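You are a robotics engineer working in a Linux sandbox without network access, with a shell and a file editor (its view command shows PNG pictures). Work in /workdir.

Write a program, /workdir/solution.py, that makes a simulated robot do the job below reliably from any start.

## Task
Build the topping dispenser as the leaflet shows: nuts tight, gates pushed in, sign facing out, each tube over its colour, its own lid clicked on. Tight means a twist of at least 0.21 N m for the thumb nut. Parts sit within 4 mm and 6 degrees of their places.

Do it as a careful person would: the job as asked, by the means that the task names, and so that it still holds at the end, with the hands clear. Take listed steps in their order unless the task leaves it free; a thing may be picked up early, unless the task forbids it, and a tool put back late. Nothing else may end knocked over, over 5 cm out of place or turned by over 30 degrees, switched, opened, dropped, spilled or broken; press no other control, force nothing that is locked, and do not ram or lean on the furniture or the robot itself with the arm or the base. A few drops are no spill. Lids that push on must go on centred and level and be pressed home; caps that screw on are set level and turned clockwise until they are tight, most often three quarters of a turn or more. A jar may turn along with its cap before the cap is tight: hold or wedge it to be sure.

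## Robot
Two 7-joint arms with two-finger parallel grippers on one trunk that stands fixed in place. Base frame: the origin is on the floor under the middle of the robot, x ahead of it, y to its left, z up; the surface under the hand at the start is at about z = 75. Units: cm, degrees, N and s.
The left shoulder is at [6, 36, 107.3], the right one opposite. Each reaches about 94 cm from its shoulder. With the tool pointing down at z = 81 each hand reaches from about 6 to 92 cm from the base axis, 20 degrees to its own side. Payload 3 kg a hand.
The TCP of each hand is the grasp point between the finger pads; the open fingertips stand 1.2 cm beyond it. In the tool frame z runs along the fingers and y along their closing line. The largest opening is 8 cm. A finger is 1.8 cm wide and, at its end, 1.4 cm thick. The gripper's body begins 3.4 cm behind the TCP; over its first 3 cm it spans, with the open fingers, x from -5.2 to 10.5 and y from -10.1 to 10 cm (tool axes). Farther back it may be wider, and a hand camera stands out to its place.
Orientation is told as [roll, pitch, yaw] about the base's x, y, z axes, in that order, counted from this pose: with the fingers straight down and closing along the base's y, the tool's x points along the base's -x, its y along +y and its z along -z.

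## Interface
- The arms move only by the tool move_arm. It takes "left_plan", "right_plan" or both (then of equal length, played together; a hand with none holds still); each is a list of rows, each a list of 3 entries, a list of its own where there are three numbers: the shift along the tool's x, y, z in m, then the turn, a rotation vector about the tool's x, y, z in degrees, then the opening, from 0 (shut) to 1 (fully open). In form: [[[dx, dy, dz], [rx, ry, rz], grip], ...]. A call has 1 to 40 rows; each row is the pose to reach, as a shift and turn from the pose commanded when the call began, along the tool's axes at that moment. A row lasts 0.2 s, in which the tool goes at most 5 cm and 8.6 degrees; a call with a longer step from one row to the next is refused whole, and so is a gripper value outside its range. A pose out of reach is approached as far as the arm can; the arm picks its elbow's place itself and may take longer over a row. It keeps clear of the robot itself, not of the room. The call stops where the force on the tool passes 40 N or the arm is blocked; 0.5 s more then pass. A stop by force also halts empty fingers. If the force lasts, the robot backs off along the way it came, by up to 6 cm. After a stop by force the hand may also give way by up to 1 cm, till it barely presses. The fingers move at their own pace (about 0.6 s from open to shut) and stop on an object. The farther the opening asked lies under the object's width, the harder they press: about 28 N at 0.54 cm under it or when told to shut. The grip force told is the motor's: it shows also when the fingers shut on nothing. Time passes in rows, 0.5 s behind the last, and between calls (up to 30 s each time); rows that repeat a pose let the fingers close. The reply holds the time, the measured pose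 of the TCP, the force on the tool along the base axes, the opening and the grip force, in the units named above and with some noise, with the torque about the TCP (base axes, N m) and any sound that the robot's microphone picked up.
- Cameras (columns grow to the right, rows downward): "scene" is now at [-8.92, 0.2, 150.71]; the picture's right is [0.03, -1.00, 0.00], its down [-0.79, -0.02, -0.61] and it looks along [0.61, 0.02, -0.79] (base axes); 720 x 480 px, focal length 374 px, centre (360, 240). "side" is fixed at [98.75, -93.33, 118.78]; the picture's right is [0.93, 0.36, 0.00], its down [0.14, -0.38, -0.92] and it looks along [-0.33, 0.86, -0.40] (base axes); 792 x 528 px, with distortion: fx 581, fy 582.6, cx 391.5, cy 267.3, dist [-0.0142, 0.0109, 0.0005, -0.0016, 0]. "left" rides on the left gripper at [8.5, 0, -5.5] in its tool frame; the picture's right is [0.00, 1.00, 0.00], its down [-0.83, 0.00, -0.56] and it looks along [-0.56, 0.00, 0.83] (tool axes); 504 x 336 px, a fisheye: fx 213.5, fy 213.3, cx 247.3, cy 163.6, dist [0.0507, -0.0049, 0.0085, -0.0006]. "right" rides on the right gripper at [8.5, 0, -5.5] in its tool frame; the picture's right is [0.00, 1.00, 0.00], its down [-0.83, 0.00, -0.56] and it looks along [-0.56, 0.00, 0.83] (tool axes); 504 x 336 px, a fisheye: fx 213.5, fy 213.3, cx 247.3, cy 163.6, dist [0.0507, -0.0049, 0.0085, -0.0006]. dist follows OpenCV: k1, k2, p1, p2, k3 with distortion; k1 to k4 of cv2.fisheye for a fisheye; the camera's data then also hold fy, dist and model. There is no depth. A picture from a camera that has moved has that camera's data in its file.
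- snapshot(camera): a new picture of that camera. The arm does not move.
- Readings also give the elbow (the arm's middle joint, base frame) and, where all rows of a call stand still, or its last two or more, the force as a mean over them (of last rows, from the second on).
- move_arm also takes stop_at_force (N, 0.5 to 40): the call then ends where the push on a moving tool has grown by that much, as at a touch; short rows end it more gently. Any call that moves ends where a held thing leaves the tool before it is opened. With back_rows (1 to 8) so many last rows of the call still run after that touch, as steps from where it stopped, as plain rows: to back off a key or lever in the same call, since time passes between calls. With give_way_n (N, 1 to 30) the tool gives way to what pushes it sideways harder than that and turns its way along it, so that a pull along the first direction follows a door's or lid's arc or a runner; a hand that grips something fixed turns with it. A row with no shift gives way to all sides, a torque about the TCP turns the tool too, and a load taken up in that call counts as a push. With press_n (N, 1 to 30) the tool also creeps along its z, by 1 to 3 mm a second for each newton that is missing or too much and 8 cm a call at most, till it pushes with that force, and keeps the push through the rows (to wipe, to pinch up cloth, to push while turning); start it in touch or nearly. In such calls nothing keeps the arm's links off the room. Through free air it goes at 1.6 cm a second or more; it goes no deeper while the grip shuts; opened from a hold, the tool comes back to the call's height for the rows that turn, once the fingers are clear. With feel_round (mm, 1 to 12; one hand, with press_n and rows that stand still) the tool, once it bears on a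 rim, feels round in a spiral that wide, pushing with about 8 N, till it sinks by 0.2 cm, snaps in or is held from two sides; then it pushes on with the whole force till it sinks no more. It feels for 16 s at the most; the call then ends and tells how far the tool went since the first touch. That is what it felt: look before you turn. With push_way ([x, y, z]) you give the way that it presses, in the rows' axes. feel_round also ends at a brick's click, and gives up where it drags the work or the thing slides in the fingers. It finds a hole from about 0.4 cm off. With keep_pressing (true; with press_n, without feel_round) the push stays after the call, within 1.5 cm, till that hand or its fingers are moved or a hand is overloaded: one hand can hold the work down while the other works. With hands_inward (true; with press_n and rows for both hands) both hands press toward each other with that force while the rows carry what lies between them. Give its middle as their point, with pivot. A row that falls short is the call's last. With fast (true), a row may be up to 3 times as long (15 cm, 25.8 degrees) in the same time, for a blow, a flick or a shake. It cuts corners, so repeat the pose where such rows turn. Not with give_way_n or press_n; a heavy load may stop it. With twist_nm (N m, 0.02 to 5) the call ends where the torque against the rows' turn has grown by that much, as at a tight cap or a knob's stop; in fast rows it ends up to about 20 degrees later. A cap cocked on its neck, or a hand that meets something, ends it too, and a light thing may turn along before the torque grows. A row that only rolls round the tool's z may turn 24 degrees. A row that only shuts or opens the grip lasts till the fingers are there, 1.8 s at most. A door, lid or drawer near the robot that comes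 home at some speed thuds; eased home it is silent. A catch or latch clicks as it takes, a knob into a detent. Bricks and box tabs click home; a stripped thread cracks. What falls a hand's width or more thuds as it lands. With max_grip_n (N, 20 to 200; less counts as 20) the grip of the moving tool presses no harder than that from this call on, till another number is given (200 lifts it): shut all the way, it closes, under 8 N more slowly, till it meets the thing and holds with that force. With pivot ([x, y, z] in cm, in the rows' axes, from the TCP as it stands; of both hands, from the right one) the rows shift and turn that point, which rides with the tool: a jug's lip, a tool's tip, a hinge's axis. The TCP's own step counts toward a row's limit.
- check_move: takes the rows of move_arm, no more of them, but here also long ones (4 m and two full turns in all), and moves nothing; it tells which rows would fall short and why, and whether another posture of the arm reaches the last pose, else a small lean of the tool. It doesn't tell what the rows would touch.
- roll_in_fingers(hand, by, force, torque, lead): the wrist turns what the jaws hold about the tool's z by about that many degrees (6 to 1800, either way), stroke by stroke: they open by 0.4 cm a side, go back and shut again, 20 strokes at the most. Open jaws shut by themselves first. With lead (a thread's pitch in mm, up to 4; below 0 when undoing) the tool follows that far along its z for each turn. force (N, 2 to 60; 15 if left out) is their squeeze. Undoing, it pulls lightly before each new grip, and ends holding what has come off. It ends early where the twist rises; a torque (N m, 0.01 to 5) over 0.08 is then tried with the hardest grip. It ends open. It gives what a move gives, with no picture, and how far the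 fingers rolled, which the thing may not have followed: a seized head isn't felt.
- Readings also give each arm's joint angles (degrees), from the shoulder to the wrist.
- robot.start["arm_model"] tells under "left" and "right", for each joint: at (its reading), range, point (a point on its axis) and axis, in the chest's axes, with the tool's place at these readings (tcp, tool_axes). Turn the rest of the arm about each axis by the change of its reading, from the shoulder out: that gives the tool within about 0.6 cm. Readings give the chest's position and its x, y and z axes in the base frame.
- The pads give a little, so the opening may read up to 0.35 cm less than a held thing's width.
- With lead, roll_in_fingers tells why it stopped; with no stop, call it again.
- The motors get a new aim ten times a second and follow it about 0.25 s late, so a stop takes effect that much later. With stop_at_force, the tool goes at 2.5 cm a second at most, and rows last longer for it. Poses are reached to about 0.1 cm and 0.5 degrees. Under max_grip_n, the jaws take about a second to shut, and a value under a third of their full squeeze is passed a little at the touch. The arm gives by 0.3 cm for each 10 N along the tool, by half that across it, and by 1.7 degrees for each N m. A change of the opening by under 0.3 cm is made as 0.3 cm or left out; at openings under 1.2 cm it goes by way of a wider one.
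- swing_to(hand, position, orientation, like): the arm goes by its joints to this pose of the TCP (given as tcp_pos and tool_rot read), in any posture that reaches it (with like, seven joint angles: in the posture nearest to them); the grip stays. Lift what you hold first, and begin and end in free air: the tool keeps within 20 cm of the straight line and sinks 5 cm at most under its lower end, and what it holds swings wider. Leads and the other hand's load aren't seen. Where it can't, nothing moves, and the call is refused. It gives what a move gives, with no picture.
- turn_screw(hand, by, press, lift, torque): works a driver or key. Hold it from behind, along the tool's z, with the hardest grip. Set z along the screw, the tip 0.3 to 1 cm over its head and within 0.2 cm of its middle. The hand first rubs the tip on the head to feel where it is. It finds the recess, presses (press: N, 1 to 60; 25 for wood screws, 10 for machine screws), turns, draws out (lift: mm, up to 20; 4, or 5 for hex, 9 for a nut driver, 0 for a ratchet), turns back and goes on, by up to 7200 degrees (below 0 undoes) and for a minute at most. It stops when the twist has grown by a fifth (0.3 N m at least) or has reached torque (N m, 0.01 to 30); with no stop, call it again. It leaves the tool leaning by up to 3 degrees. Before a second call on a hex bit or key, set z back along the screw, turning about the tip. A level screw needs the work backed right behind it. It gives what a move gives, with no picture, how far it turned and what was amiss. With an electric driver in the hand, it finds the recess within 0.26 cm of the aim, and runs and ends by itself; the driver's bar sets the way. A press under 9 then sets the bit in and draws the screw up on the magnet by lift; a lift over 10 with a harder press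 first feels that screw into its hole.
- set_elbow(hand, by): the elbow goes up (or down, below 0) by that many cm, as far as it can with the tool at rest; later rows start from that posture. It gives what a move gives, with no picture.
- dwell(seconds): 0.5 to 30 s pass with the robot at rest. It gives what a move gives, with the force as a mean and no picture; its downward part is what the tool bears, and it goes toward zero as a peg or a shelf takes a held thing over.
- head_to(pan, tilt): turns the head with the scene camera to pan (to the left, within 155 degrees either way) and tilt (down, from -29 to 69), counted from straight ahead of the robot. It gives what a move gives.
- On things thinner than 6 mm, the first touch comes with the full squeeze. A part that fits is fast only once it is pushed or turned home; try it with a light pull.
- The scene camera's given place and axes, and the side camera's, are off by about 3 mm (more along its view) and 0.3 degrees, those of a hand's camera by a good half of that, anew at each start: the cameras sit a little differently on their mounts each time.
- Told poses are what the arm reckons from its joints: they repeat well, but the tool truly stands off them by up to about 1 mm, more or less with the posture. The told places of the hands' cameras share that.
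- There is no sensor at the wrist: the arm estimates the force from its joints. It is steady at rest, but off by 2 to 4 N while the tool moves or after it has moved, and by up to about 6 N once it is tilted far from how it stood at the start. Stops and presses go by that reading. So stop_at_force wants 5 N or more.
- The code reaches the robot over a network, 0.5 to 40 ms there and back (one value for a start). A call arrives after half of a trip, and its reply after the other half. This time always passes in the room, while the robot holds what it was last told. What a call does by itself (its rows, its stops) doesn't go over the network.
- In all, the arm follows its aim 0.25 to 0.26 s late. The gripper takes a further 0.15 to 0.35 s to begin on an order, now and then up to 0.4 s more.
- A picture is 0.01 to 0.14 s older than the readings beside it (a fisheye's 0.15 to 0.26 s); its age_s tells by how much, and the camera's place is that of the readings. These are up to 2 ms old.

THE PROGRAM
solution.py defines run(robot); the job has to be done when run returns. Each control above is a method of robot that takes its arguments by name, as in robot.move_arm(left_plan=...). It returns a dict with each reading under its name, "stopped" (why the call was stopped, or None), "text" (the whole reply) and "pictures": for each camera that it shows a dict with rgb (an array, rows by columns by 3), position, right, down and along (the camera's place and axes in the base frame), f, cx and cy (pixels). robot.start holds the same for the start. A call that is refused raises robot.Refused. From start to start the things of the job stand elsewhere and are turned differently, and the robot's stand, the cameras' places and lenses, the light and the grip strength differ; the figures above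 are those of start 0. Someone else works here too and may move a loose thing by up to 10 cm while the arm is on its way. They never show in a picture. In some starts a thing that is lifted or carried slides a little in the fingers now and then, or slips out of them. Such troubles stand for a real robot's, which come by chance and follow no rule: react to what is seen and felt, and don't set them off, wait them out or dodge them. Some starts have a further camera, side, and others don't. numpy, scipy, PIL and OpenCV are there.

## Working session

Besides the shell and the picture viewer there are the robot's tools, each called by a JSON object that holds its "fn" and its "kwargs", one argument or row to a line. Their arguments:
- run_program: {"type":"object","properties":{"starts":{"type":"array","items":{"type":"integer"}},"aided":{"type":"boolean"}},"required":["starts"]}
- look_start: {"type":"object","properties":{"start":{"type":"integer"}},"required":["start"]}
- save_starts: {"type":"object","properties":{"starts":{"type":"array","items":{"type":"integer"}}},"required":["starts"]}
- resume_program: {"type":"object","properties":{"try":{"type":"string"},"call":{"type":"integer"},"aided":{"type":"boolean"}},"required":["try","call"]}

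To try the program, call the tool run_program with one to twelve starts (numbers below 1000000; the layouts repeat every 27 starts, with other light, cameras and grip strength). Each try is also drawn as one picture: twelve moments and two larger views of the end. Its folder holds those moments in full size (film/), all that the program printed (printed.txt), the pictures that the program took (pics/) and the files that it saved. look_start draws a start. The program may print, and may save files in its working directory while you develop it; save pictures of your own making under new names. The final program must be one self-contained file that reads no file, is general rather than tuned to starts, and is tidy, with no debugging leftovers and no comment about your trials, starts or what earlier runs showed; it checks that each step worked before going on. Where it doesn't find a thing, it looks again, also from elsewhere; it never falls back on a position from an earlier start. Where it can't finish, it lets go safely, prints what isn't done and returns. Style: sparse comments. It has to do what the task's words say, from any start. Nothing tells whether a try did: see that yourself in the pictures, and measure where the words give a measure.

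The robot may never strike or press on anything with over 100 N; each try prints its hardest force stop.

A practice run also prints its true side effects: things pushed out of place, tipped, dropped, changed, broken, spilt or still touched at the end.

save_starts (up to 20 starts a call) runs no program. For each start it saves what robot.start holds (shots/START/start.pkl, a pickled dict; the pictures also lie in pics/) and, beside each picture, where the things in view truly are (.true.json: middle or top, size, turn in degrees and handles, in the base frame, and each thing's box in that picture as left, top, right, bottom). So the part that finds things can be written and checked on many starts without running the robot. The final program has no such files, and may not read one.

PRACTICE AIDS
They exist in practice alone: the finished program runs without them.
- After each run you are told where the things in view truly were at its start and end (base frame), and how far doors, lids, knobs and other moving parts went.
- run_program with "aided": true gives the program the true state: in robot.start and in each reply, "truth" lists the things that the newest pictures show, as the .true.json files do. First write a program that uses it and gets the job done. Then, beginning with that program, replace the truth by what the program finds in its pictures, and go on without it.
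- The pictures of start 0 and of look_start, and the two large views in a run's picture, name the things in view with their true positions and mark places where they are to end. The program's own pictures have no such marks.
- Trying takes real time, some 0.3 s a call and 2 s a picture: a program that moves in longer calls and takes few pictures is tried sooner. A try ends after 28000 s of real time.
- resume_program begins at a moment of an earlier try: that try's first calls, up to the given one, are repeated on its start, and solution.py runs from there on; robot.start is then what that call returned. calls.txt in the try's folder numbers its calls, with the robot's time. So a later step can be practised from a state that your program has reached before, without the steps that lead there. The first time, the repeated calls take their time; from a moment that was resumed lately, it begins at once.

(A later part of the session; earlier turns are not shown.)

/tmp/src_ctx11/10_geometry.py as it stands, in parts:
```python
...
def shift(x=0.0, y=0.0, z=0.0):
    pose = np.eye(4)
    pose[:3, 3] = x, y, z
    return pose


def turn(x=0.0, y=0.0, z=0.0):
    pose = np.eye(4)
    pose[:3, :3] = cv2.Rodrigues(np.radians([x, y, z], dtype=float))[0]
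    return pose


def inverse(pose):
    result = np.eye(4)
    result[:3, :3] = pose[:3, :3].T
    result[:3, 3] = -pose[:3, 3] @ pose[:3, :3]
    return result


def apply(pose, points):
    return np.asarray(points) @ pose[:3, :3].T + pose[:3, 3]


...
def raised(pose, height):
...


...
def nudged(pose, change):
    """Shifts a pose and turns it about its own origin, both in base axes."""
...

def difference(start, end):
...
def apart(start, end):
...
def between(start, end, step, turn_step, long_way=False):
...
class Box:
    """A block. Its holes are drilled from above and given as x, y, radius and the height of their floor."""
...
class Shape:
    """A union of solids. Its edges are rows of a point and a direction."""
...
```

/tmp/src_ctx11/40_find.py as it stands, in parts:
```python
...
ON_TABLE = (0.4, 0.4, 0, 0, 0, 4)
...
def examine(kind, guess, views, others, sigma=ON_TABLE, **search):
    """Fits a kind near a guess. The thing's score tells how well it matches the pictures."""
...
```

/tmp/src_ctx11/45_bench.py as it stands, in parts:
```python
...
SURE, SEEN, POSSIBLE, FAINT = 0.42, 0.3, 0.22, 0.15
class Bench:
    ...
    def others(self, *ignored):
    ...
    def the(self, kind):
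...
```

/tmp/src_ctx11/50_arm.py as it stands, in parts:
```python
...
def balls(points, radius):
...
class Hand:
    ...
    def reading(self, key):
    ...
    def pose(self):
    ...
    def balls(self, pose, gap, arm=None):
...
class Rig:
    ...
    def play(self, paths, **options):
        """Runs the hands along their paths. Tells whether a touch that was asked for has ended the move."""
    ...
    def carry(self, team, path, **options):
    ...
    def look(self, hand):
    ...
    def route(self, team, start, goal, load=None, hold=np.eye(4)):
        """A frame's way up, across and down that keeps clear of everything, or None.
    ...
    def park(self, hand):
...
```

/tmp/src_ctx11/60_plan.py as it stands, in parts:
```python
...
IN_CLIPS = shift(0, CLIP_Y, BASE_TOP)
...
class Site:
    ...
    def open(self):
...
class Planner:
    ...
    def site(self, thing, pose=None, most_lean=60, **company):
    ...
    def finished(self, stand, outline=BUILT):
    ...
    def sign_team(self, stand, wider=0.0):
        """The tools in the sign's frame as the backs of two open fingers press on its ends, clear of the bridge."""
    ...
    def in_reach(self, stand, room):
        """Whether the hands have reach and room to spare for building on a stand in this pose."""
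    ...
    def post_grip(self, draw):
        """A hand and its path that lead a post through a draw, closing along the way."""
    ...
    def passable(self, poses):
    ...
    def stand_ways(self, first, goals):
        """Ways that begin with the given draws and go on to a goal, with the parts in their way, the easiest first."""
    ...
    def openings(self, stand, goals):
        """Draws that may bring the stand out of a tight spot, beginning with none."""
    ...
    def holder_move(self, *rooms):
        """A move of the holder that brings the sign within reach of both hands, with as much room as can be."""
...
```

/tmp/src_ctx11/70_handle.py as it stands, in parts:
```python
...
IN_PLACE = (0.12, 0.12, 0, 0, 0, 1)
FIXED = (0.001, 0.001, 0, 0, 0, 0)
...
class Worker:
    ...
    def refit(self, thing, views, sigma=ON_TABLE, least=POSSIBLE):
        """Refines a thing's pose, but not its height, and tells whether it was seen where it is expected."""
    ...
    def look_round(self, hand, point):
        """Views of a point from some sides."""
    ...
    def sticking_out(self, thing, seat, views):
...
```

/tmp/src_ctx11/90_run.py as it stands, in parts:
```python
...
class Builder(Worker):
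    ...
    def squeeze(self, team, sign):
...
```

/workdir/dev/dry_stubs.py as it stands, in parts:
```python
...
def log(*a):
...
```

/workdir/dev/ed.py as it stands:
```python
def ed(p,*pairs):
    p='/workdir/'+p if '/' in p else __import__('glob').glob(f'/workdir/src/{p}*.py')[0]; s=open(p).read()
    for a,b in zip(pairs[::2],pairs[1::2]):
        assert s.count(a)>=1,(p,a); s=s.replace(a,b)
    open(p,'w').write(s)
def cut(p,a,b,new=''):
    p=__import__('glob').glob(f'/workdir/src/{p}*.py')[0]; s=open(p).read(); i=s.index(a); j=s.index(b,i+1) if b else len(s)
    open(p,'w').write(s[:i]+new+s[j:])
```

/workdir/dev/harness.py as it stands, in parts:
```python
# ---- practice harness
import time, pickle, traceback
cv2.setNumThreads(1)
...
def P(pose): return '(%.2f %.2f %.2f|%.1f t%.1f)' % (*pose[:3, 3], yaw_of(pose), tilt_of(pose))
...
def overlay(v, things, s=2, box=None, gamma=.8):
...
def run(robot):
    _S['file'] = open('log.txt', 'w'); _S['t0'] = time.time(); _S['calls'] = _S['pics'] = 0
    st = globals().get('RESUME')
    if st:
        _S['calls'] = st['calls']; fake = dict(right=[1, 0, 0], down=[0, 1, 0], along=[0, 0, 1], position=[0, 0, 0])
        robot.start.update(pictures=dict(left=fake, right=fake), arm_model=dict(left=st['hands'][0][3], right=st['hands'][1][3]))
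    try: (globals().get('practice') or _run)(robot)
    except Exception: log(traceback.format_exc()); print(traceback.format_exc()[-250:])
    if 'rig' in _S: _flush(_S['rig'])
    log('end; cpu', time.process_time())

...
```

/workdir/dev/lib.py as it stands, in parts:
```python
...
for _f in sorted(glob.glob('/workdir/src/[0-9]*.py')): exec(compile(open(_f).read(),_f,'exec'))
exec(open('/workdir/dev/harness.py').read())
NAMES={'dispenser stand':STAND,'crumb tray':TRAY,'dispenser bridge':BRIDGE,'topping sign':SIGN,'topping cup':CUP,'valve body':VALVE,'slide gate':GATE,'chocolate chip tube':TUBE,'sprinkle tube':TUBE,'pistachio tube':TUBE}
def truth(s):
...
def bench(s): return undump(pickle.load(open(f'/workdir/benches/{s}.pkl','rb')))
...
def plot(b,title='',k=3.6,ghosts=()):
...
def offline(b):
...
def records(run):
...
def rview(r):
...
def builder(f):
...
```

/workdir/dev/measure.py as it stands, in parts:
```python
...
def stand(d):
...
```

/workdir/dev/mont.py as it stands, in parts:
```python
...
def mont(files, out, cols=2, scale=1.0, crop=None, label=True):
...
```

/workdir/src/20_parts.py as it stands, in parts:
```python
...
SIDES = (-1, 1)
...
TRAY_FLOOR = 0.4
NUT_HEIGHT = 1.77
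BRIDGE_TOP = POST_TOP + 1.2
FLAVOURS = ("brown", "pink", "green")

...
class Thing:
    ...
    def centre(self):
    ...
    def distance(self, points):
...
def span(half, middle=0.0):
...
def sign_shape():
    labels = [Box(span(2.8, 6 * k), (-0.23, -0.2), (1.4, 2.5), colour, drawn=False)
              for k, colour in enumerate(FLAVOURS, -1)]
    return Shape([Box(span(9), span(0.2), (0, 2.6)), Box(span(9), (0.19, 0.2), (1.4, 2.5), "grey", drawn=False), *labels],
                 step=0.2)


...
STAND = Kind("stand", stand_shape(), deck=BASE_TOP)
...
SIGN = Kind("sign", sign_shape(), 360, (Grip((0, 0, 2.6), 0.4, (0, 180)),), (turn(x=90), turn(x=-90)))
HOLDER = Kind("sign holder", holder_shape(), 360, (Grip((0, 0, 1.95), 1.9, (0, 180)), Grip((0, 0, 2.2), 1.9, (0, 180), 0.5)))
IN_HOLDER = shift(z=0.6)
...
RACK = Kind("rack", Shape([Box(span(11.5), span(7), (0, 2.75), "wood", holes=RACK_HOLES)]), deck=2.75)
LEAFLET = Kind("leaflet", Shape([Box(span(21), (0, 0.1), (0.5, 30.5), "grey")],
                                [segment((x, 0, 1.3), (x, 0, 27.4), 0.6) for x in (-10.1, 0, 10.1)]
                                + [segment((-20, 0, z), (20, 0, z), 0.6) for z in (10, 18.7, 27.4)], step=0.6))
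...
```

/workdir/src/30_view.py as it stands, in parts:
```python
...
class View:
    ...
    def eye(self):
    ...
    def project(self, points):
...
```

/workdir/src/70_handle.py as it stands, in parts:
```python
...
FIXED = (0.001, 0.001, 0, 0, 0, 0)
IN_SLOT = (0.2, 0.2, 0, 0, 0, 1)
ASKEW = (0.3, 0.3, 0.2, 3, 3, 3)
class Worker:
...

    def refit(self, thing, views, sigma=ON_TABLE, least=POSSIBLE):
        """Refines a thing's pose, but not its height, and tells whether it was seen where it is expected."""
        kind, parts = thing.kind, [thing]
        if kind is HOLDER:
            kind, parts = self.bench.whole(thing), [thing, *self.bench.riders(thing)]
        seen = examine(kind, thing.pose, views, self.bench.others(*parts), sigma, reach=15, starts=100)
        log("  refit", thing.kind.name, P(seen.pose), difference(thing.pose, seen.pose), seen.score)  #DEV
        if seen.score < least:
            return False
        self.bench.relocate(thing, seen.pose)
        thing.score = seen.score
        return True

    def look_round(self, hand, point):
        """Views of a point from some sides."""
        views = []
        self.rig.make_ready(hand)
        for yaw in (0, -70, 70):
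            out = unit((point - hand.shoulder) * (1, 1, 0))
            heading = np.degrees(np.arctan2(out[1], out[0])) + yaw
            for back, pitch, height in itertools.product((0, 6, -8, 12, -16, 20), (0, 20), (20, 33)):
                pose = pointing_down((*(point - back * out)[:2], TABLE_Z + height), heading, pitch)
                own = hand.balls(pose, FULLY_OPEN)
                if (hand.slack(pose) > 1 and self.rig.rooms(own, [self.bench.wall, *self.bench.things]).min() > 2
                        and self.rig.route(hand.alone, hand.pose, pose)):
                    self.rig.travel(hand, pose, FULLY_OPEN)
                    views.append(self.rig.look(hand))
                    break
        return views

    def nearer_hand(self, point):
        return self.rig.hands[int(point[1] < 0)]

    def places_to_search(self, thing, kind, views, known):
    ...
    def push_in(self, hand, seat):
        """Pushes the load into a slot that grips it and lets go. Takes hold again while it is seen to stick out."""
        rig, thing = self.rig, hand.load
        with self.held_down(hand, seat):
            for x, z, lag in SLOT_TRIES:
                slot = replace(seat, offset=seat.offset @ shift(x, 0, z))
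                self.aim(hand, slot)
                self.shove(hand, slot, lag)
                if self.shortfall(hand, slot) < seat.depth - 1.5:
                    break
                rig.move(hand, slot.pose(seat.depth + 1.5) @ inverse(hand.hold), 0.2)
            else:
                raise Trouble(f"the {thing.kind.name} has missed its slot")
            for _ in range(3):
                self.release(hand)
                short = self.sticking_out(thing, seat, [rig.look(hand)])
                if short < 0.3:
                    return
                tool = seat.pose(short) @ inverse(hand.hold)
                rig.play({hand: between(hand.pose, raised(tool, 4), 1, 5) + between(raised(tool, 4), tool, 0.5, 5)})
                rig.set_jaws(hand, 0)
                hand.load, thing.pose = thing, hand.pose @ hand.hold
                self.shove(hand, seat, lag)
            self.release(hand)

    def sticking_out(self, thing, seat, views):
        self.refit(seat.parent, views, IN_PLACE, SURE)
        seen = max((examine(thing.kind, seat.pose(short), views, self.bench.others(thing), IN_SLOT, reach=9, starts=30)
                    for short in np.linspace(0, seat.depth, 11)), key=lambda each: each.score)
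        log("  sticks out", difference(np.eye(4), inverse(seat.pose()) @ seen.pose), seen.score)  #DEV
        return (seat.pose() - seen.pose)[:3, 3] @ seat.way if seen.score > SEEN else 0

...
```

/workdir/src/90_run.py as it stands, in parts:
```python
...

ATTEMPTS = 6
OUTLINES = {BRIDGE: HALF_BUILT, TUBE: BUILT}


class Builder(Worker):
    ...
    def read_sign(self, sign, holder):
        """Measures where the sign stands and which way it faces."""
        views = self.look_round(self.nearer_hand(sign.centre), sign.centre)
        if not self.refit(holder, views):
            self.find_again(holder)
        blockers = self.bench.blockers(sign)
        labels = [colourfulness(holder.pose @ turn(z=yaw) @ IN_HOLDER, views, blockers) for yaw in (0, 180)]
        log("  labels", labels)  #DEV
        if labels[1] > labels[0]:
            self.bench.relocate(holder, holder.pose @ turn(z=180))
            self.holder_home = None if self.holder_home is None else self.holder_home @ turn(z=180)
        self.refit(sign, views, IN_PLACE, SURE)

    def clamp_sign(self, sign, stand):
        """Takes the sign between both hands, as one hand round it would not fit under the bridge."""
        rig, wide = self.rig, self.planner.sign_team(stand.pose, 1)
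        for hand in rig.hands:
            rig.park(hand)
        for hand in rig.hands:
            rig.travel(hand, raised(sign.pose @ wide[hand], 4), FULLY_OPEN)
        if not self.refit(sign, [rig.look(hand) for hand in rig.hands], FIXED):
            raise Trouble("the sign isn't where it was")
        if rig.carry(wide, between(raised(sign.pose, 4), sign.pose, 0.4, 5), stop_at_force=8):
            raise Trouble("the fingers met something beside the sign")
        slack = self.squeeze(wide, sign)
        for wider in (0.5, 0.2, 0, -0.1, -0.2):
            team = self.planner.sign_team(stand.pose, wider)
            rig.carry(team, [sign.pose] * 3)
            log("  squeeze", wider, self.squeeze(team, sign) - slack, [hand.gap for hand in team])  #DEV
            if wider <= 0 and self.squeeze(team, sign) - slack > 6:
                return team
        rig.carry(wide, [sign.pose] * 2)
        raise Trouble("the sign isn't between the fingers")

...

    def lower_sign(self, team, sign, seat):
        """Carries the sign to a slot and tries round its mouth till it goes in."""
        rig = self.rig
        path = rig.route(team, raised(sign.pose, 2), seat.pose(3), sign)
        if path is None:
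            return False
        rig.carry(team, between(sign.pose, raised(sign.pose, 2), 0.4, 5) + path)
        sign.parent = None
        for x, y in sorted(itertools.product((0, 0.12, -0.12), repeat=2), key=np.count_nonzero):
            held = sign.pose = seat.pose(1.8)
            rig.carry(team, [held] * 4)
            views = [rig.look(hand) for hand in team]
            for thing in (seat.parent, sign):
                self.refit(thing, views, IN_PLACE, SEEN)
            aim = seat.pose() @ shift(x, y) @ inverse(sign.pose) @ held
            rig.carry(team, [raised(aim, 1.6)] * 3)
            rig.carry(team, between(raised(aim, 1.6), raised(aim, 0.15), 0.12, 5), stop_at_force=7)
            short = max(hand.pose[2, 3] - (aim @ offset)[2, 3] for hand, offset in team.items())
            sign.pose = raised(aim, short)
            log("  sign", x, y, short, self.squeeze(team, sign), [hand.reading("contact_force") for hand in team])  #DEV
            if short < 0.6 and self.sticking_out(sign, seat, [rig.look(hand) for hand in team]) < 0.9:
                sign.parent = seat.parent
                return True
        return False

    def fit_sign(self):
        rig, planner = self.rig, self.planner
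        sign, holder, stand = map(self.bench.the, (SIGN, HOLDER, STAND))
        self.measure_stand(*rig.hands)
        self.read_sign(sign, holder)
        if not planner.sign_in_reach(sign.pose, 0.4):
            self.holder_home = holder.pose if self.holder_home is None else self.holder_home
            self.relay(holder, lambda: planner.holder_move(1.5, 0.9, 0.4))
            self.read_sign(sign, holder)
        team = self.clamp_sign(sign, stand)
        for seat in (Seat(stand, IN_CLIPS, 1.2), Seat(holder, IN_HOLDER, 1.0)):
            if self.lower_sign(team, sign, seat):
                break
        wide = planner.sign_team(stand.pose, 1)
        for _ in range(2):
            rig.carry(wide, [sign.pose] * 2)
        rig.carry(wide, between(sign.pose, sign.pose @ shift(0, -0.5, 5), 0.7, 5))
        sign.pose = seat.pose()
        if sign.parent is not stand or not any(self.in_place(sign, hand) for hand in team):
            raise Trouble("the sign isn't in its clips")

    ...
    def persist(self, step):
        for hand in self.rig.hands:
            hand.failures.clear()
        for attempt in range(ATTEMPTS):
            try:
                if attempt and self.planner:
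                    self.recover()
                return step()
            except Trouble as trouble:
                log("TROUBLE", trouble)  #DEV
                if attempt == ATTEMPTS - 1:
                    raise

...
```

```bash
cd /workdir && cat > /tmp/t2.py <<'E'
exec(open('/workdir/dev/lib.py').read())
ims=[]
for s,cs in ((83,(163,165,167)),(106,(532,534,536))):
    R=records(f'036_start{s}')
    b=rview(R[cs[-1]])[1]
    for c in cs:
        v=rview(R[c])[0]; p=v.project(b.the(SIGN).centre[None])[0].astype(int)
        box=(max(p[0]-95,0),max(p[1]-95,0),max(p[0]-95,0)+190,max(p[1]-95,0)+190)
        ims.append(overlay(v,[],3,box,1.3))
mont(ims,'/tmp/m.png',3)
E
python /tmp/t2.py; grep -n -i "sign" runs/036_start83/log.txt | head -20 | cut -c1-160; python - <<'E'
exec(open('/workdir/dev/lib.py').read())
for s in range(27):
    for t in truth(s):
        if 'sign' in t['name']: print(s,{k:v for k,v in t.items() if k not in('box','name')}); break
    if s>3: break
E
```

```text
6:[34 146s]   refit sign holder (74.13 -29.64 75.00|62.4 t0.0) [ 0.07 -0.01  0.    0.    0.    0.4 ] 0.44
132:[141 454s] STEP 3 sign
145:[167 500s]   refit sign holder (74.49 -29.80 75.00|62.1 t0.0) [ 0.29 -0.23  0.    0.    0.    0.32] 0.39
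147:[167 500s]   refit sign (74.23 -29.65 75.60|62.0 t0.0) [ 0.02  0.02  0.    0.    0.   -0.01] 0.04
148:[167 514s]  take sign holder (74.49 -29.80 75.00|62.1 t0.0) right Grip(centre=(0, 0, 2.2), width=1.9, yaws=(0, 180), cost=0.5, play=1.6, pitches=(-180, 180)
150:[169 522s]   refit sign holder (74.16 -29.55 75.00|61.9 t0.0) [-0.33  0.25  0.    0.    0.   -0.19] 0.34
152:[171 525s]   refit sign holder (74.22 -29.58 75.00|62.0 t0.0) [ 0.07 -0.04  0.    0.    0.    0.11] 0.32
164:[191 557s]   refit sign holder (33.65 -34.71 75.00|57.9 t0.0) [-0.08  0.03  0.    0.    0.   -0.07] 0.38
166:[191 558s]   refit sign (33.78 -34.79 75.60|57.8 t0.0) [ 0.4  -0.23  0.   -0.   -0.    0.02] 0.16
171:[198 573s]   refit sign (33.38 -34.57 75.60|57.8 t0.0) [ 0. -0.  0.  0.  0.  0.] 0.23
178:[208 599s]   refit sign (70.18 0.43 78.40|89.6 t0.0) [ 0.58  0.05  0.    0.    0.   -0.84] 0.60
180:[210 603s]   sign 0 0 1.28 5.88 [array([0.8, 5. , 0.1]), array([-1.1, -6.8, -0.5])]
182:[213 607s]   refit sign (70.16 0.39 78.40|89.4 t0.0) [ 0.49  0.02  0.    0.    0.   -0.92] 0.58
184:[215 611s]   sign 0 0.12 1.29 4.03 [array([ 0.1,  2.6, -0.9]), array([-1.2, -5.5, -2.2])]
186:[218 615s]   refit sign (70.28 0.48 78.40|89.5 t0.0) [ 0.57  0.09  0.    0.    0.   -1.11] 0.55
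188:[220 619s]   sign 0 -0.12 1.23 3.08 [array([-1. ,  1.9, -1.8]), array([ 1.3, -4.2, -2.7])]
190:[223 623s]   refit sign (70.21 0.39 78.40|90.2 t0.0) [ 0.49  0.01  0.    0.    0.   -0.13] 0.59
192:[225 627s]   sign 0.12 0 1.22 4.00 [array([-1.1,  2.4, -2.3]), array([-1.2, -5.6,  0. ])]
194:[228 632s]   refit sign (70.08 0.40 78.40|89.5 t0.0) [ 0.35  0.02  0.    0.    0.   -0.84] 0.64
196:[230 636s]   sign -0.12 0 1.24 3.99 [array([-0.3,  2. , -0.9]), array([-1.1, -6. , -0.3])]
0 {'centre': [59.5, -32.0, 76.9], 'size': [18.0, 0.4, 2.6], 'yaw': 109.0, 'tilt': 0, 'foot_top_z': [75.6, 78.2]}
1 {'centre': [62.5, -18.6, 76.9], 'size': [18.0, 0.4, 2.6], 'yaw': 70.0, 'tilt': 0, 'foot_top_z': [75.6, 78.2]}
2 {'centre': [74.3, -29.6, 76.9], 'size': [18.0, 0.4, 2.6], 'yaw': 62.0, 'tilt': 0, 'foot_top_z': [75.6, 78.2]}
3 {'centre': [61.9, -24.5, 76.9], 'size': [18.0, 0.4, 2.6], 'yaw': 108.0, 'tilt': 0, 'foot_top_z': [75.6, 78.2]}
4 {'centre': [68.5, 9.9, 76.9], 'size': [18.0, 0.4, 2.6], 'yaw': -94.0, 'tilt': 0, 'foot_top_z': [75.6, 78.2]}
```

View /tmp/m.png

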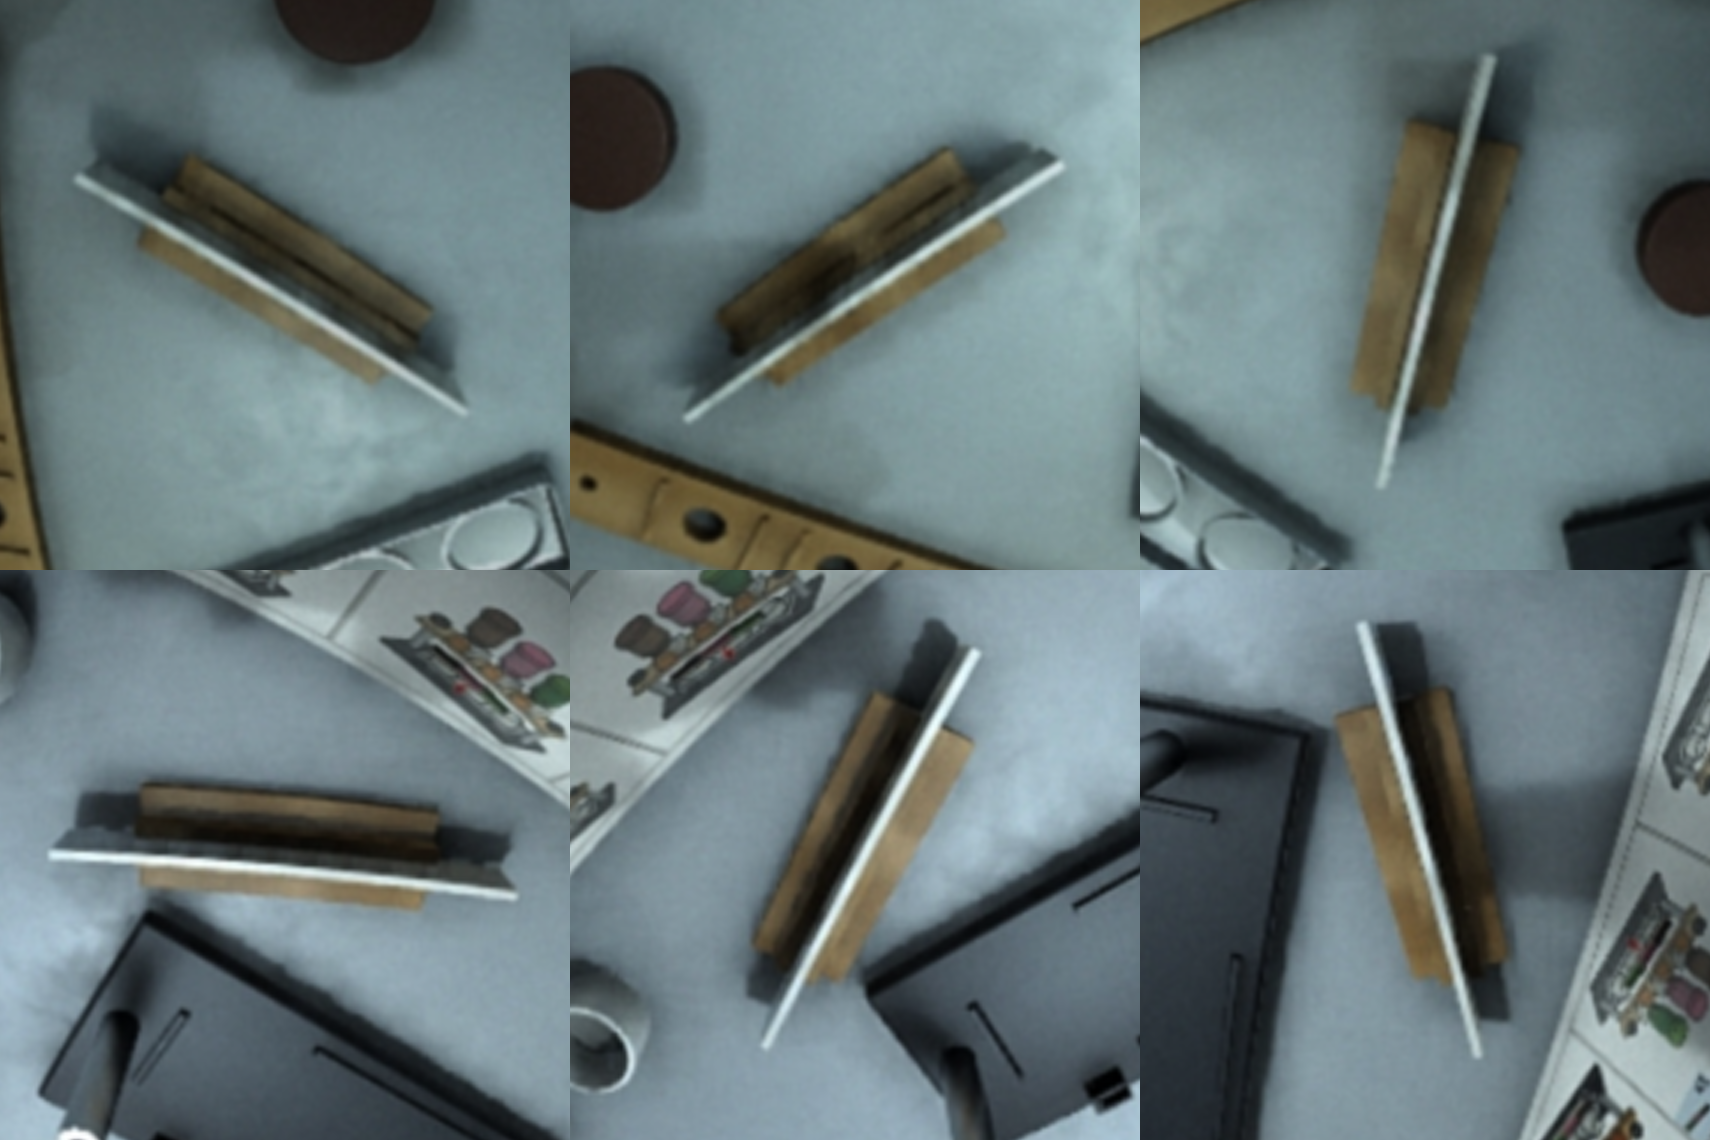

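```bash
cd /workdir && cat > /tmp/t1.py <<'E'
exec(open('/workdir/dev/lib.py').read())
for s,c in ((85,289),(106,536),(98,253),(81,239),(83,191),(83,167),(85,215),(98,229),(81,213)):
    R=records(f'036_start{s}'); ks=[k for k in R if k<=c][-3:]
    vs=[rview(R[k])[0] for k in ks]; b=rview(R[ks[-1]])[1]
    hold=b.the(HOLDER); sign=b.the(SIGN); g=hold.pose@IN_HOLDER
    out=[]
    for dy in (0,.35,-.35):
        t=examine(SIGN,g@shift(0,dy),vs,b.others(sign),(0.4,0.4,0,0,0,1),reach=15,starts=100)
        out.append((difference(np.eye(4),inverse(g)@t.pose)[[0,1,5]],round(float(t.score),2)))
    print(s,c,*out)
for s,cs in ((85,(305,)),(106,(550,)),(98,(267,272)),(83,(208,213,218,223,228))):
    R=records(f'036_start{s}')
    for c in cs:
        vs=[rview(R[k])[0] for k in (c-1,c)]; b=rview(R[c-1])[1]; rig,pl=offline(b)
        sign=b.the(SIGN); stand=b.the(STAND); team=pl.sign_team(stand.pose,-0.1)
        ends=[apply(v.tool@inverse(o),(np.sign(o[0,3])*9,0,0)) for v,o in zip(vs,team.values())]
        g=sign.pose
        t=examine(SIGN,g,vs,b.others(sign),(0.3,0.2,0.2,0,1,0),reach=15,starts=100,own_axes=True)
        u=examine(STAND,stand.pose,vs,b.others(stand),(0.12,0.1,0.1,0,0.3,0),reach=15,starts=100,own_axes=True)
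        print(s,c,'sign',difference(np.eye(4),inverse(g)@t.pose)[[0,1,2,4]],round(t.score,2),'stand',difference(np.eye(4),inverse(stand.pose)@u.pose)[[0,1,2,4]],round(u.score,2),'ends by hands',apply(inverse(g),np.array(ends)).ravel())
E
python /tmp/t1.py
```

```text
85 289 (array([ 0.26, -0.04, -0.1 ]), 0.49) (array([ 0.26, -0.04, -0.1 ]), 0.49) (array([ 0.26, -0.04, -0.1 ]), 0.49)
106 536 (array([ 0.02,  0.04, -0.18]), 0.5) (array([ 0.02,  0.04, -0.18]), 0.5) (array([ 0.02,  0.04, -0.18]), 0.5)
98 253 (array([ 0.01, -0.01,  0.26]), 0.45) (array([ 0.01, -0.01,  0.26]), 0.45) (array([ 0.01, -0.01,  0.26]), 0.45)
81 239 (array([0.02, 0.03, 0.06]), 0.48) (array([0.02, 0.03, 0.06]), 0.48) (array([0.02, 0.03, 0.06]), 0.48)
83 191 (array([ 0.04, -0.16, -0.09]), 0.4) (array([ 0.04, -0.16, -0.09]), 0.4) (array([ 0.04, -0.16, -0.09]), 0.4)
83 167 (array([ 0.04,  0.3 , -0.12]), 0.47) (array([ 0.04,  0.3 , -0.12]), 0.47) (array([ 0.04,  0.3 , -0.12]), 0.47)
85 215 (array([ 0.05,  0.05, -0.09]), 0.36) (array([ 0.06,  0.05, -0.09]), 0.36) (array([ 0.06,  0.04, -0.09]), 0.36)
98 229 (array([-0.02,  0.01,  0.26]), 0.38) (array([-0.03,  0.01,  0.26]), 0.38) (array([-0.02,  0.01,  0.26]), 0.38)
81 213 (array([-0.03, -0.03,  0.03]), 0.53) (array([-0.03, -0.03,  0.03]), 0.53) (array([-0.03, -0.03,  0.03]), 0.53)
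85 305 sign [ 0.03  0.55 -0.24  0.21] 0.64 stand [-0.   -0.08  0.04  0.23] 0.56 ends by hands [ 8.93  0.01 -0.06 -8.97  0.01 -0.06]
106 550 sign [-0.09  0.63 -0.29  0.03] 0.61 stand [ 0.    0.01 -0.02  0.22] 0.56 ends by hands [ 9.18  0.03 -0.01 -9.04  0.04 -0.01]
98 267 sign [ 0.11  0.56 -0.19  0.63] 0.59 stand [ 0.01 -0.06 -0.01  0.15] 0.5 ends by hands [ 9.02 -0.01 -0.05 -9.04  0.03 -0.04]
98 272 sign [ 0.06  0.55 -0.16  0.4 ] 0.59 stand [-0.01 -0.02  0.    0.02] 0.51 ends by hands [ 9.13  0.11 -0.02 -9.13 -0.06 -0.03]
83 208 sign [-0.04 -0.48 -0.04  0.31] 0.66 stand [-0.01 -0.01 -0.03  0.02] 0.56 ends by hands [ 9.1  -0.05 -0.05 -9.05  0.02 -0.07]
83 213 sign [ 0.16  0.27 -0.29  0.42] 0.67 stand [ 0.01  0.04 -0.05 -0.13] 0.57 ends by hands [ 9.14 -0.02 -0.05 -9.22 -0.02 -0.03]
83 218 sign [-0.06 -0.4  -0.06  0.43] 0.61 stand [-0.    0.05 -0.04  0.13] 0.56 ends by hands [ 9.19 -0.02 -0.1  -9.2  -0.01 -0.07]
83 223 sign [-0.02 -0.42 -0.03  0.06] 0.61 stand [ 0.01  0.1  -0.07  0.  ] 0.56 ends by hands [ 9.19 -0.07 -0.   -9.22 -0.06 -0.1 ]
83 228 sign [-0.04 -0.35 -0.    0.3 ] 0.63 stand [-0.01  0.08 -0.04  0.03] 0.58 ends by hands [ 9.18 -0.03 -0.02 -9.24 -0.02 -0.02]
```

```bash
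cd /workdir && python - <<'E'
exec(open('dev/ed.py').read())
ed('70','''    def refit(self, thing, views, sigma=ON_TABLE, least=POSSIBLE):
        """Refines a thing's pose, but not its height, and tells whether it was seen where it is expected."""''',
'''    def refit(self, thing, views, sigma=ON_TABLE, least=POSSIBLE, own_axes=False):
        """Refines a thing's pose and tells whether it was seen where it is expected."""''',
'''self.bench.others(*parts), sigma, reach=15, starts=100)''','''self.bench.others(*parts), sigma, reach=15, starts=100, own_axes=own_axes)''',
'''                    views.append(self.rig.look(hand))
                    break
        return views
''','''                    views.append(self.rig.look(hand))
                    break
        if not views and apart(hand.pose, hand.rest)[0] > 5:
            self.rig.park(hand)
            return self.look_round(hand, point)
        return views or [self.rig.look(hand)]
''',
'''                short = self.sticking_out(thing, seat, [rig.look(hand)])
''','''                views = [rig.look(hand)]
                self.refit(seat.parent, views, IN_PLACE, SURE)
                short = self.sticking_out(thing, seat, views)
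''',
'''        self.refit(seat.parent, views, IN_PLACE, SURE)
        seen = max(''','''        seen = max(''',
'''IN_SLOT = (''','''CLAMPED = (0.08, 0, 0.4, 0, 2, 0)
IN_SLOT = (''')
cut('90','    def lower_sign','    def fit_sign','''    def lead_sign(self, team, sign, seat, ends, **options):
        """Moves the sign till its two ends stand off their places as given. Tells how far it stops above that."""
        _, askew, aslant = np.degrees((ends[1] - ends[-1]) / SIGN_LENGTH)
        goal = sign.pose = seat.pose() @ shift(*(ends[1] + ends[-1]) / 2) @ turn(y=-aslant, z=askew)
        changes = {hand: difference(hand.pose, goal @ offset) for hand, offset in team.items()}
        self.rig.play({hand: [nudged(hand.pose, change * k / 8) for k in range(1, 9)] for hand, change in changes.items()},
                      **options)
        return max(hand.pose[2, 3] - (goal @ offset)[2, 3] for hand, offset in team.items())

    def walk_in(self, team, sign, seat, first):
        """Lets the sign into its slot end by end, trying each at several places across the mouth."""
        ends = {side: np.array([-0.3 * first, 0, seat.depth + 0.4]) for side in (first, -first)}
        lead = partial(self.lead_sign, team, sign, seat, ends)
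        for end in ends.values():
            for across in SIGN_TRIES:
                end[1] = across
                lead()
                end[2] = seat.depth - 0.6
                short = lead(stop_at_force=7)
                log("  sign", first, across, short, self.squeeze(team, sign), [hand.reading("contact_force") for hand in team])  #DEV
                if short < 0.3:
                    break
                end[2] = seat.depth + 0.4
                lead()
            else:
                return False
            ends[1][0] = ends[-1][0] = 0.07 * first
        ends[1][::2] = ends[-1][::2] = 0, 0.12
        return lead(stop_at_force=9) < 0.5

    def lower_sign(self, team, sign, seat):
        """Carries the sign to a slot and lets it in. Tells whether it is seen there."""
        rig = self.rig
        path = rig.route(team, raised(sign.pose, 2), seat.pose(3), sign)
        if path is None:
            return False
        rig.carry(team, between(sign.pose, raised(sign.pose, 2), 0.4, 5) + path)
        sign.parent = None
        for first in (1, -1, 1):
            held = sign.pose = seat.pose(seat.depth + 0.7)
            rig.carry(team, [held] * 4)
            self.refit(sign, [rig.look(hand) for hand in team], CLAMPED, SEEN, own_axes=True)
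            if (self.walk_in({hand: inverse(sign.pose) @ held @ team[hand] for hand in team}, sign, seat, first)
                    and self.sticking_out(sign, seat, [rig.look(hand) for hand in team]) < 0.7):
                sign.parent = seat.parent
                return True
        return False

''')
ed('90','self.refit(sign, views, IN_PLACE, SURE)','self.refit(sign, views)','for hand in rig.hands], FIXED):','for hand in rig.hands], FIXED, FAINT):',
'ATTEMPTS = 6\n','ATTEMPTS = 6\nSIGN_TRIES = sorted(np.linspace(-0.52, 0.52, 9), key=abs)\n',
'''            except Trouble as trouble:
                log("TROUBLE", trouble)  #DEV''','''            except Exception:
                log("TROUBLE", traceback.format_exc().strip().splitlines()[-1] if sys.exc_info()[0] is Trouble else traceback.format_exc())  #DEV''',
'''            except Trouble as trouble:
                print(''','''            except Exception as trouble:
                print(''')
ed('20','NUT_HEIGHT = 1.77\n','NUT_HEIGHT = 1.77\nSIGN_LENGTH = 18\n','''    return Shape([Box(span(9), span(0.2), (0, 2.6)), Box(span(9), (0.19, 0.2), (1.4, 2.5), "grey", drawn=False), *labels],
                 step=0.2)''','''    back = Box(span(SIGN_LENGTH / 2), (0.19, 0.2), (1.4, 2.5), "grey", drawn=False)
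    return Shape([Box(span(SIGN_LENGTH / 2), span(0.2), (0, 2.6)), back, *labels], step=0.2)''')
ed('dev/harness.py','import time, pickle, traceback','import sys, time, pickle, traceback')
E
cat dev/dry_stubs.py | head -70; cat > /tmp/t3.py <<'E'
exec(open('/workdir/dev/lib.py').read())
b=builder('dry/1_21'); stand=b.bench.the(STAND); team=b.planner.sign_team(stand.pose,-0.1)
T=b.bench.others(b.bench.the(SIGN))
for name,e0,e1 in (('nominal',(0,0,.12),(0,0,.12)),('y+.5',(0,.52,1.6),(0,.52,1.6)),('y+.5 low',(0,.52,.6),(0,.52,1.6)),('hi',(0,0,1.9),(0,0,1.9)),('hi3',(0,0,3),(0,0,3)),('tilt',(.3,0,.6),(.3,0,1.6))):
    e0,e1=np.array(e0),np.array(e1); _,a,s=np.degrees((e1-e0)/18); g=stand.pose@IN_CLIPS@shift(*(e0+e1)/2)@turn(y=-s,z=a)
    own=np.vstack([h.balls(g@o,8) for h,o in team.items()])
    print(name,sorted([(round(float((t.distance(own[:,:3])-own[:,3]).min()),2),t.kind.name) for t in T])[:4])
E
python /tmp/t3.py
```

```text
_take=Worker.take
def _t(s,thing,plan):
    def p():
        g=plan()
        if g: s.rig.robot.width=g.grip.width
        return g
    return _take(s,thing,p)
Worker.take=_t
_relay=Worker.relay
def _r(s,thing,plan): s.rig.robot.notes.append('relay:%d:%s'%(_S['step'],thing.kind.name.split()[-1])); return _relay(s,thing,plan)
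Worker.relay=_r
Worker.look_round=lambda *a:[]
Builder.read_sign=lambda *a:None
Builder.squeeze=lambda s,team,sign:100*(15-abs(list(team.values())[0][0,3]))
_dp=Builder.draw_post
def _d(s,draw):
    side,course=draw.side,draw.course; s.rig.robot.width=1.8; a=s.bench.the(STAND).pose; ok=_dp(s,draw); b=s.bench.the(STAND).pose
    s.rig.robot.notes.append('%s%.0f/%.0f'%(course.__name__[0],np.linalg.norm(post_of(a,side)-post_of(b,side)),apart(a,b)[1])); return ok
Builder.draw_post=_d
_log=log
def log(*a):
    if a[0]=='TROUBLE' or a[0]=='  no way': _S['R'].notes.append('<%d:%s>'%(_S['step'],str(a[1])[-22:]))
    _log(*a)
Worker.sticking_out=lambda *a:0
Rig.look=lambda s,h:type('V',(),dict(sees=lambda *a:np.zeros(1)))()
if os.environ.get('ONCE'): ATTEMPTS=1
nominal [(0.39, 'stand'), (0.87, 'bridge'), (1.3, 'brown lid'), (1.38, 'crumb tray')]
y+.5 [(1.15, 'bridge'), (1.23, 'slide gate'), (1.23, 'slide gate'), (1.67, 'stand')]
y+.5 low [(0.36, 'bridge'), (0.67, 'stand'), (1.22, 'slide gate'), (1.3, 'crumb tray')]
hi [(1.65, 'slide gate'), (1.65, 'slide gate'), (1.68, 'bridge'), (2.0, 'stand')]
hi3 [(1.48, 'slide gate'), (1.48, 'slide gate'), (2.3, 'brown lid'), (2.3, 'green lid')]
tilt [(0.77, 'stand'), (0.88, 'bridge'), (1.65, 'crumb tray'), (1.74, 'slide gate')]
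```

```bash
cd /workdir && cat > /tmp/t4.py <<'E'
exec(open('/workdir/dev/lib.py').read())
b=builder('036_start103/state_01'); pl=b.planner; stand=b.bench.the(STAND).pose
d=bench(22)
for k in (STAND,LEAFLET,RACK,HOLDER): print(k.name,P(b.bench.the(k).pose),P(d.the(k).pose))
print(P(b.bench.wall.pose),P(d.wall.pose), b.rig.hands[0].shoulder)
t=time.time()
poses=[shift(x, y, stand[2, 3]) @ turn(z=side * 90 + yaw) for x in np.arange(45, 77, 1.5) for y in range(-24, 25, 2) for side in SIDES for yaw in range(-30, 31, 10)]
G=[]
for room in (1.5,.9,.6):
    g=[p for p in poses if pl.in_reach(p,room)]; g2=[p for p in g if pl.passable([stand,p])]; print(room,len(g),len(g2),time.time()-t); G=G or g2
    print([P(p) for p in g2[:12]])
mont([plot(b.bench,'103',5,[Thing(STAND,p) for p in G[:30]]),plot(d,'22',5)],'/tmp/m.png',2)
E
python /tmp/t4.py
```

```text
stand (72.87 3.62 75.00|-171.5 t0.0) (72.70 3.57 75.00|-171.5 t0.0)
leaflet (44.10 13.22 75.00|91.1 t30.0) (44.05 13.29 75.00|91.3 t30.0)
rack (54.01 39.35 75.00|90.0 t0.0) (53.84 39.28 75.00|90.0 t0.0)
sign holder (64.72 -15.72 75.00|-66.5 t0.0) (64.54 -15.92 75.00|114.3 t0.0)
(61.96 68.25 75.00|-0.1 t0.0) (61.61 67.90 75.00|-0.1 t0.0) [  6.    35.99 107.29]
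1.5 492 30 6.461848497390747
['(51.00 -12.00 75.00|70.0 t0.0)', '(52.50 -10.00 75.00|80.0 t0.0)', '(52.50 -10.00 75.00|90.0 t0.0)', '(52.50 -8.00 75.00|70.0 t0.0)', '(52.50 -8.00 75.00|80.0 t0.0)', '(52.50 -8.00 75.00|90.0 t0.0)', '(52.50 -6.00 75.00|80.0 t0.0)', '(52.50 -6.00 75.00|90.0 t0.0)', '(52.50 -4.00 75.00|90.0 t0.0)', '(52.50 -2.00 75.00|90.0 t0.0)', '(52.50 0.00 75.00|90.0 t0.0)', '(52.50 2.00 75.00|90.0 t0.0)']
0.9 646 33 13.087312459945679
['(51.00 -12.00 75.00|70.0 t0.0)', '(52.50 -10.00 75.00|80.0 t0.0)', '(52.50 -10.00 75.00|90.0 t0.0)', '(52.50 -8.00 75.00|70.0 t0.0)', '(52.50 -8.00 75.00|80.0 t0.0)', '(52.50 -8.00 75.00|90.0 t0.0)', '(52.50 -6.00 75.00|80.0 t0.0)', '(52.50 -6.00 75.00|90.0 t0.0)', '(52.50 -4.00 75.00|90.0 t0.0)', '(52.50 -2.00 75.00|90.0 t0.0)', '(52.50 0.00 75.00|90.0 t0.0)', '(52.50 2.00 75.00|90.0 t0.0)']
0.6 719 35 20.118287801742554
['(51.00 -12.00 75.00|70.0 t0.0)', '(52.50 -24.00 75.00|100.0 t0.0)', '(52.50 -10.00 75.00|80.0 t0.0)', '(52.50 -10.00 75.00|90.0 t0.0)', '(52.50 -8.00 75.00|70.0 t0.0)', '(52.50 -8.00 75.00|80.0 t0.0)', '(52.50 -8.00 75.00|90.0 t0.0)', '(52.50 -6.00 75.00|80.0 t0.0)', '(52.50 -6.00 75.00|90.0 t0.0)', '(52.50 -4.00 75.00|90.0 t0.0)', '(52.50 -2.00 75.00|90.0 t0.0)', '(52.50 0.00 75.00|90.0 t0.0)']
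```

View /tmp/m.png

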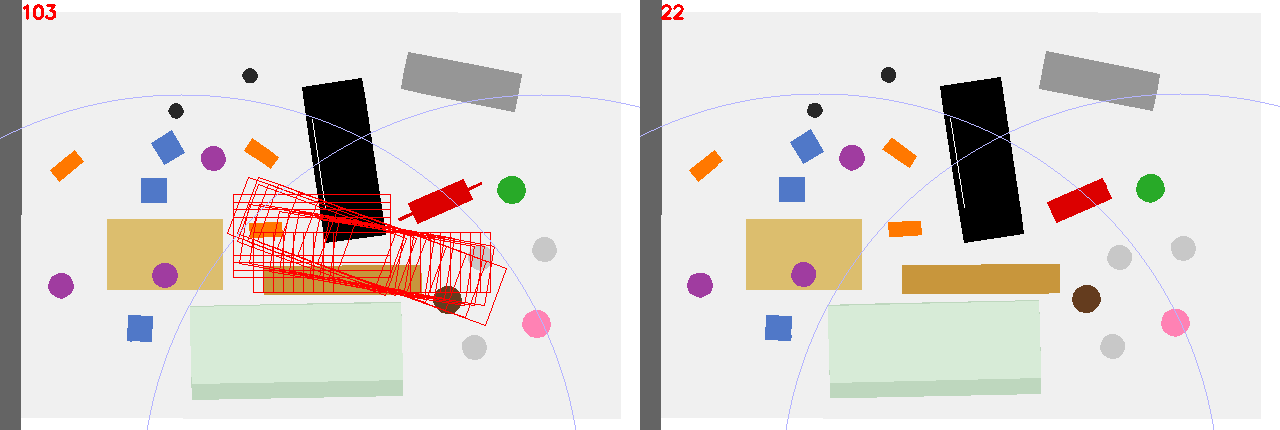

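```bash
cd /workdir && cat > /tmp/t4.py <<'E'
exec(open('/workdir/dev/lib.py').read())
for f in ('036_start103/state_01','dry/22_01'):
    b=builder(f); pl=b.planner; stand=b.bench.the(STAND).pose
    poses=[shift(x, y, stand[2, 3]) @ turn(z=side * 90 + yaw) for x in np.arange(45, 77, 1.5) for y in range(-24, 25, 2) for side in SIDES for yaw in range(-30, 31, 10)]
    G=[p for p in poses if pl.in_reach(p,.9) and pl.passable([stand,p])]
    t=time.time()
    for first in itertools.islice(pl.openings(stand,G),4):
        ways=[(d,bl) for d,bl in pl.stand_ways(first,G)]
        ok=[(d,bl) for d,bl in ways if all(pl.post_grip(x)[0] for x in d)]
        print(f,len(G),len(first),len(ways),len(ok),time.time()-t)
        if ok: break
    for d,bl in ok[:5]:
        F=pl.finished(d[-1].goal); print('  ',P(d[-1].goal),F.site(b.bench.the(HOLDER),most_lean=20).open(),bool(F.holder_move(.9)),time.time()-t)
E
python /tmp/t4.py
```

```text
036_start103/state_01 33 0 0 0 0.4108409881591797
036_start103/state_01 33 1 0 0 1.3038065433502197
036_start103/state_01 33 1 0 0 1.674509048461914
036_start103/state_01 33 1 0 0 2.038330078125
dry/22_01 30 0 2 2 0.4439692497253418
   (61.50 10.00 75.00|90.0 t0.0) True True 21.906633615493774
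   (61.50 10.00 75.00|80.0 t0.0) True True 23.919322729110718
```

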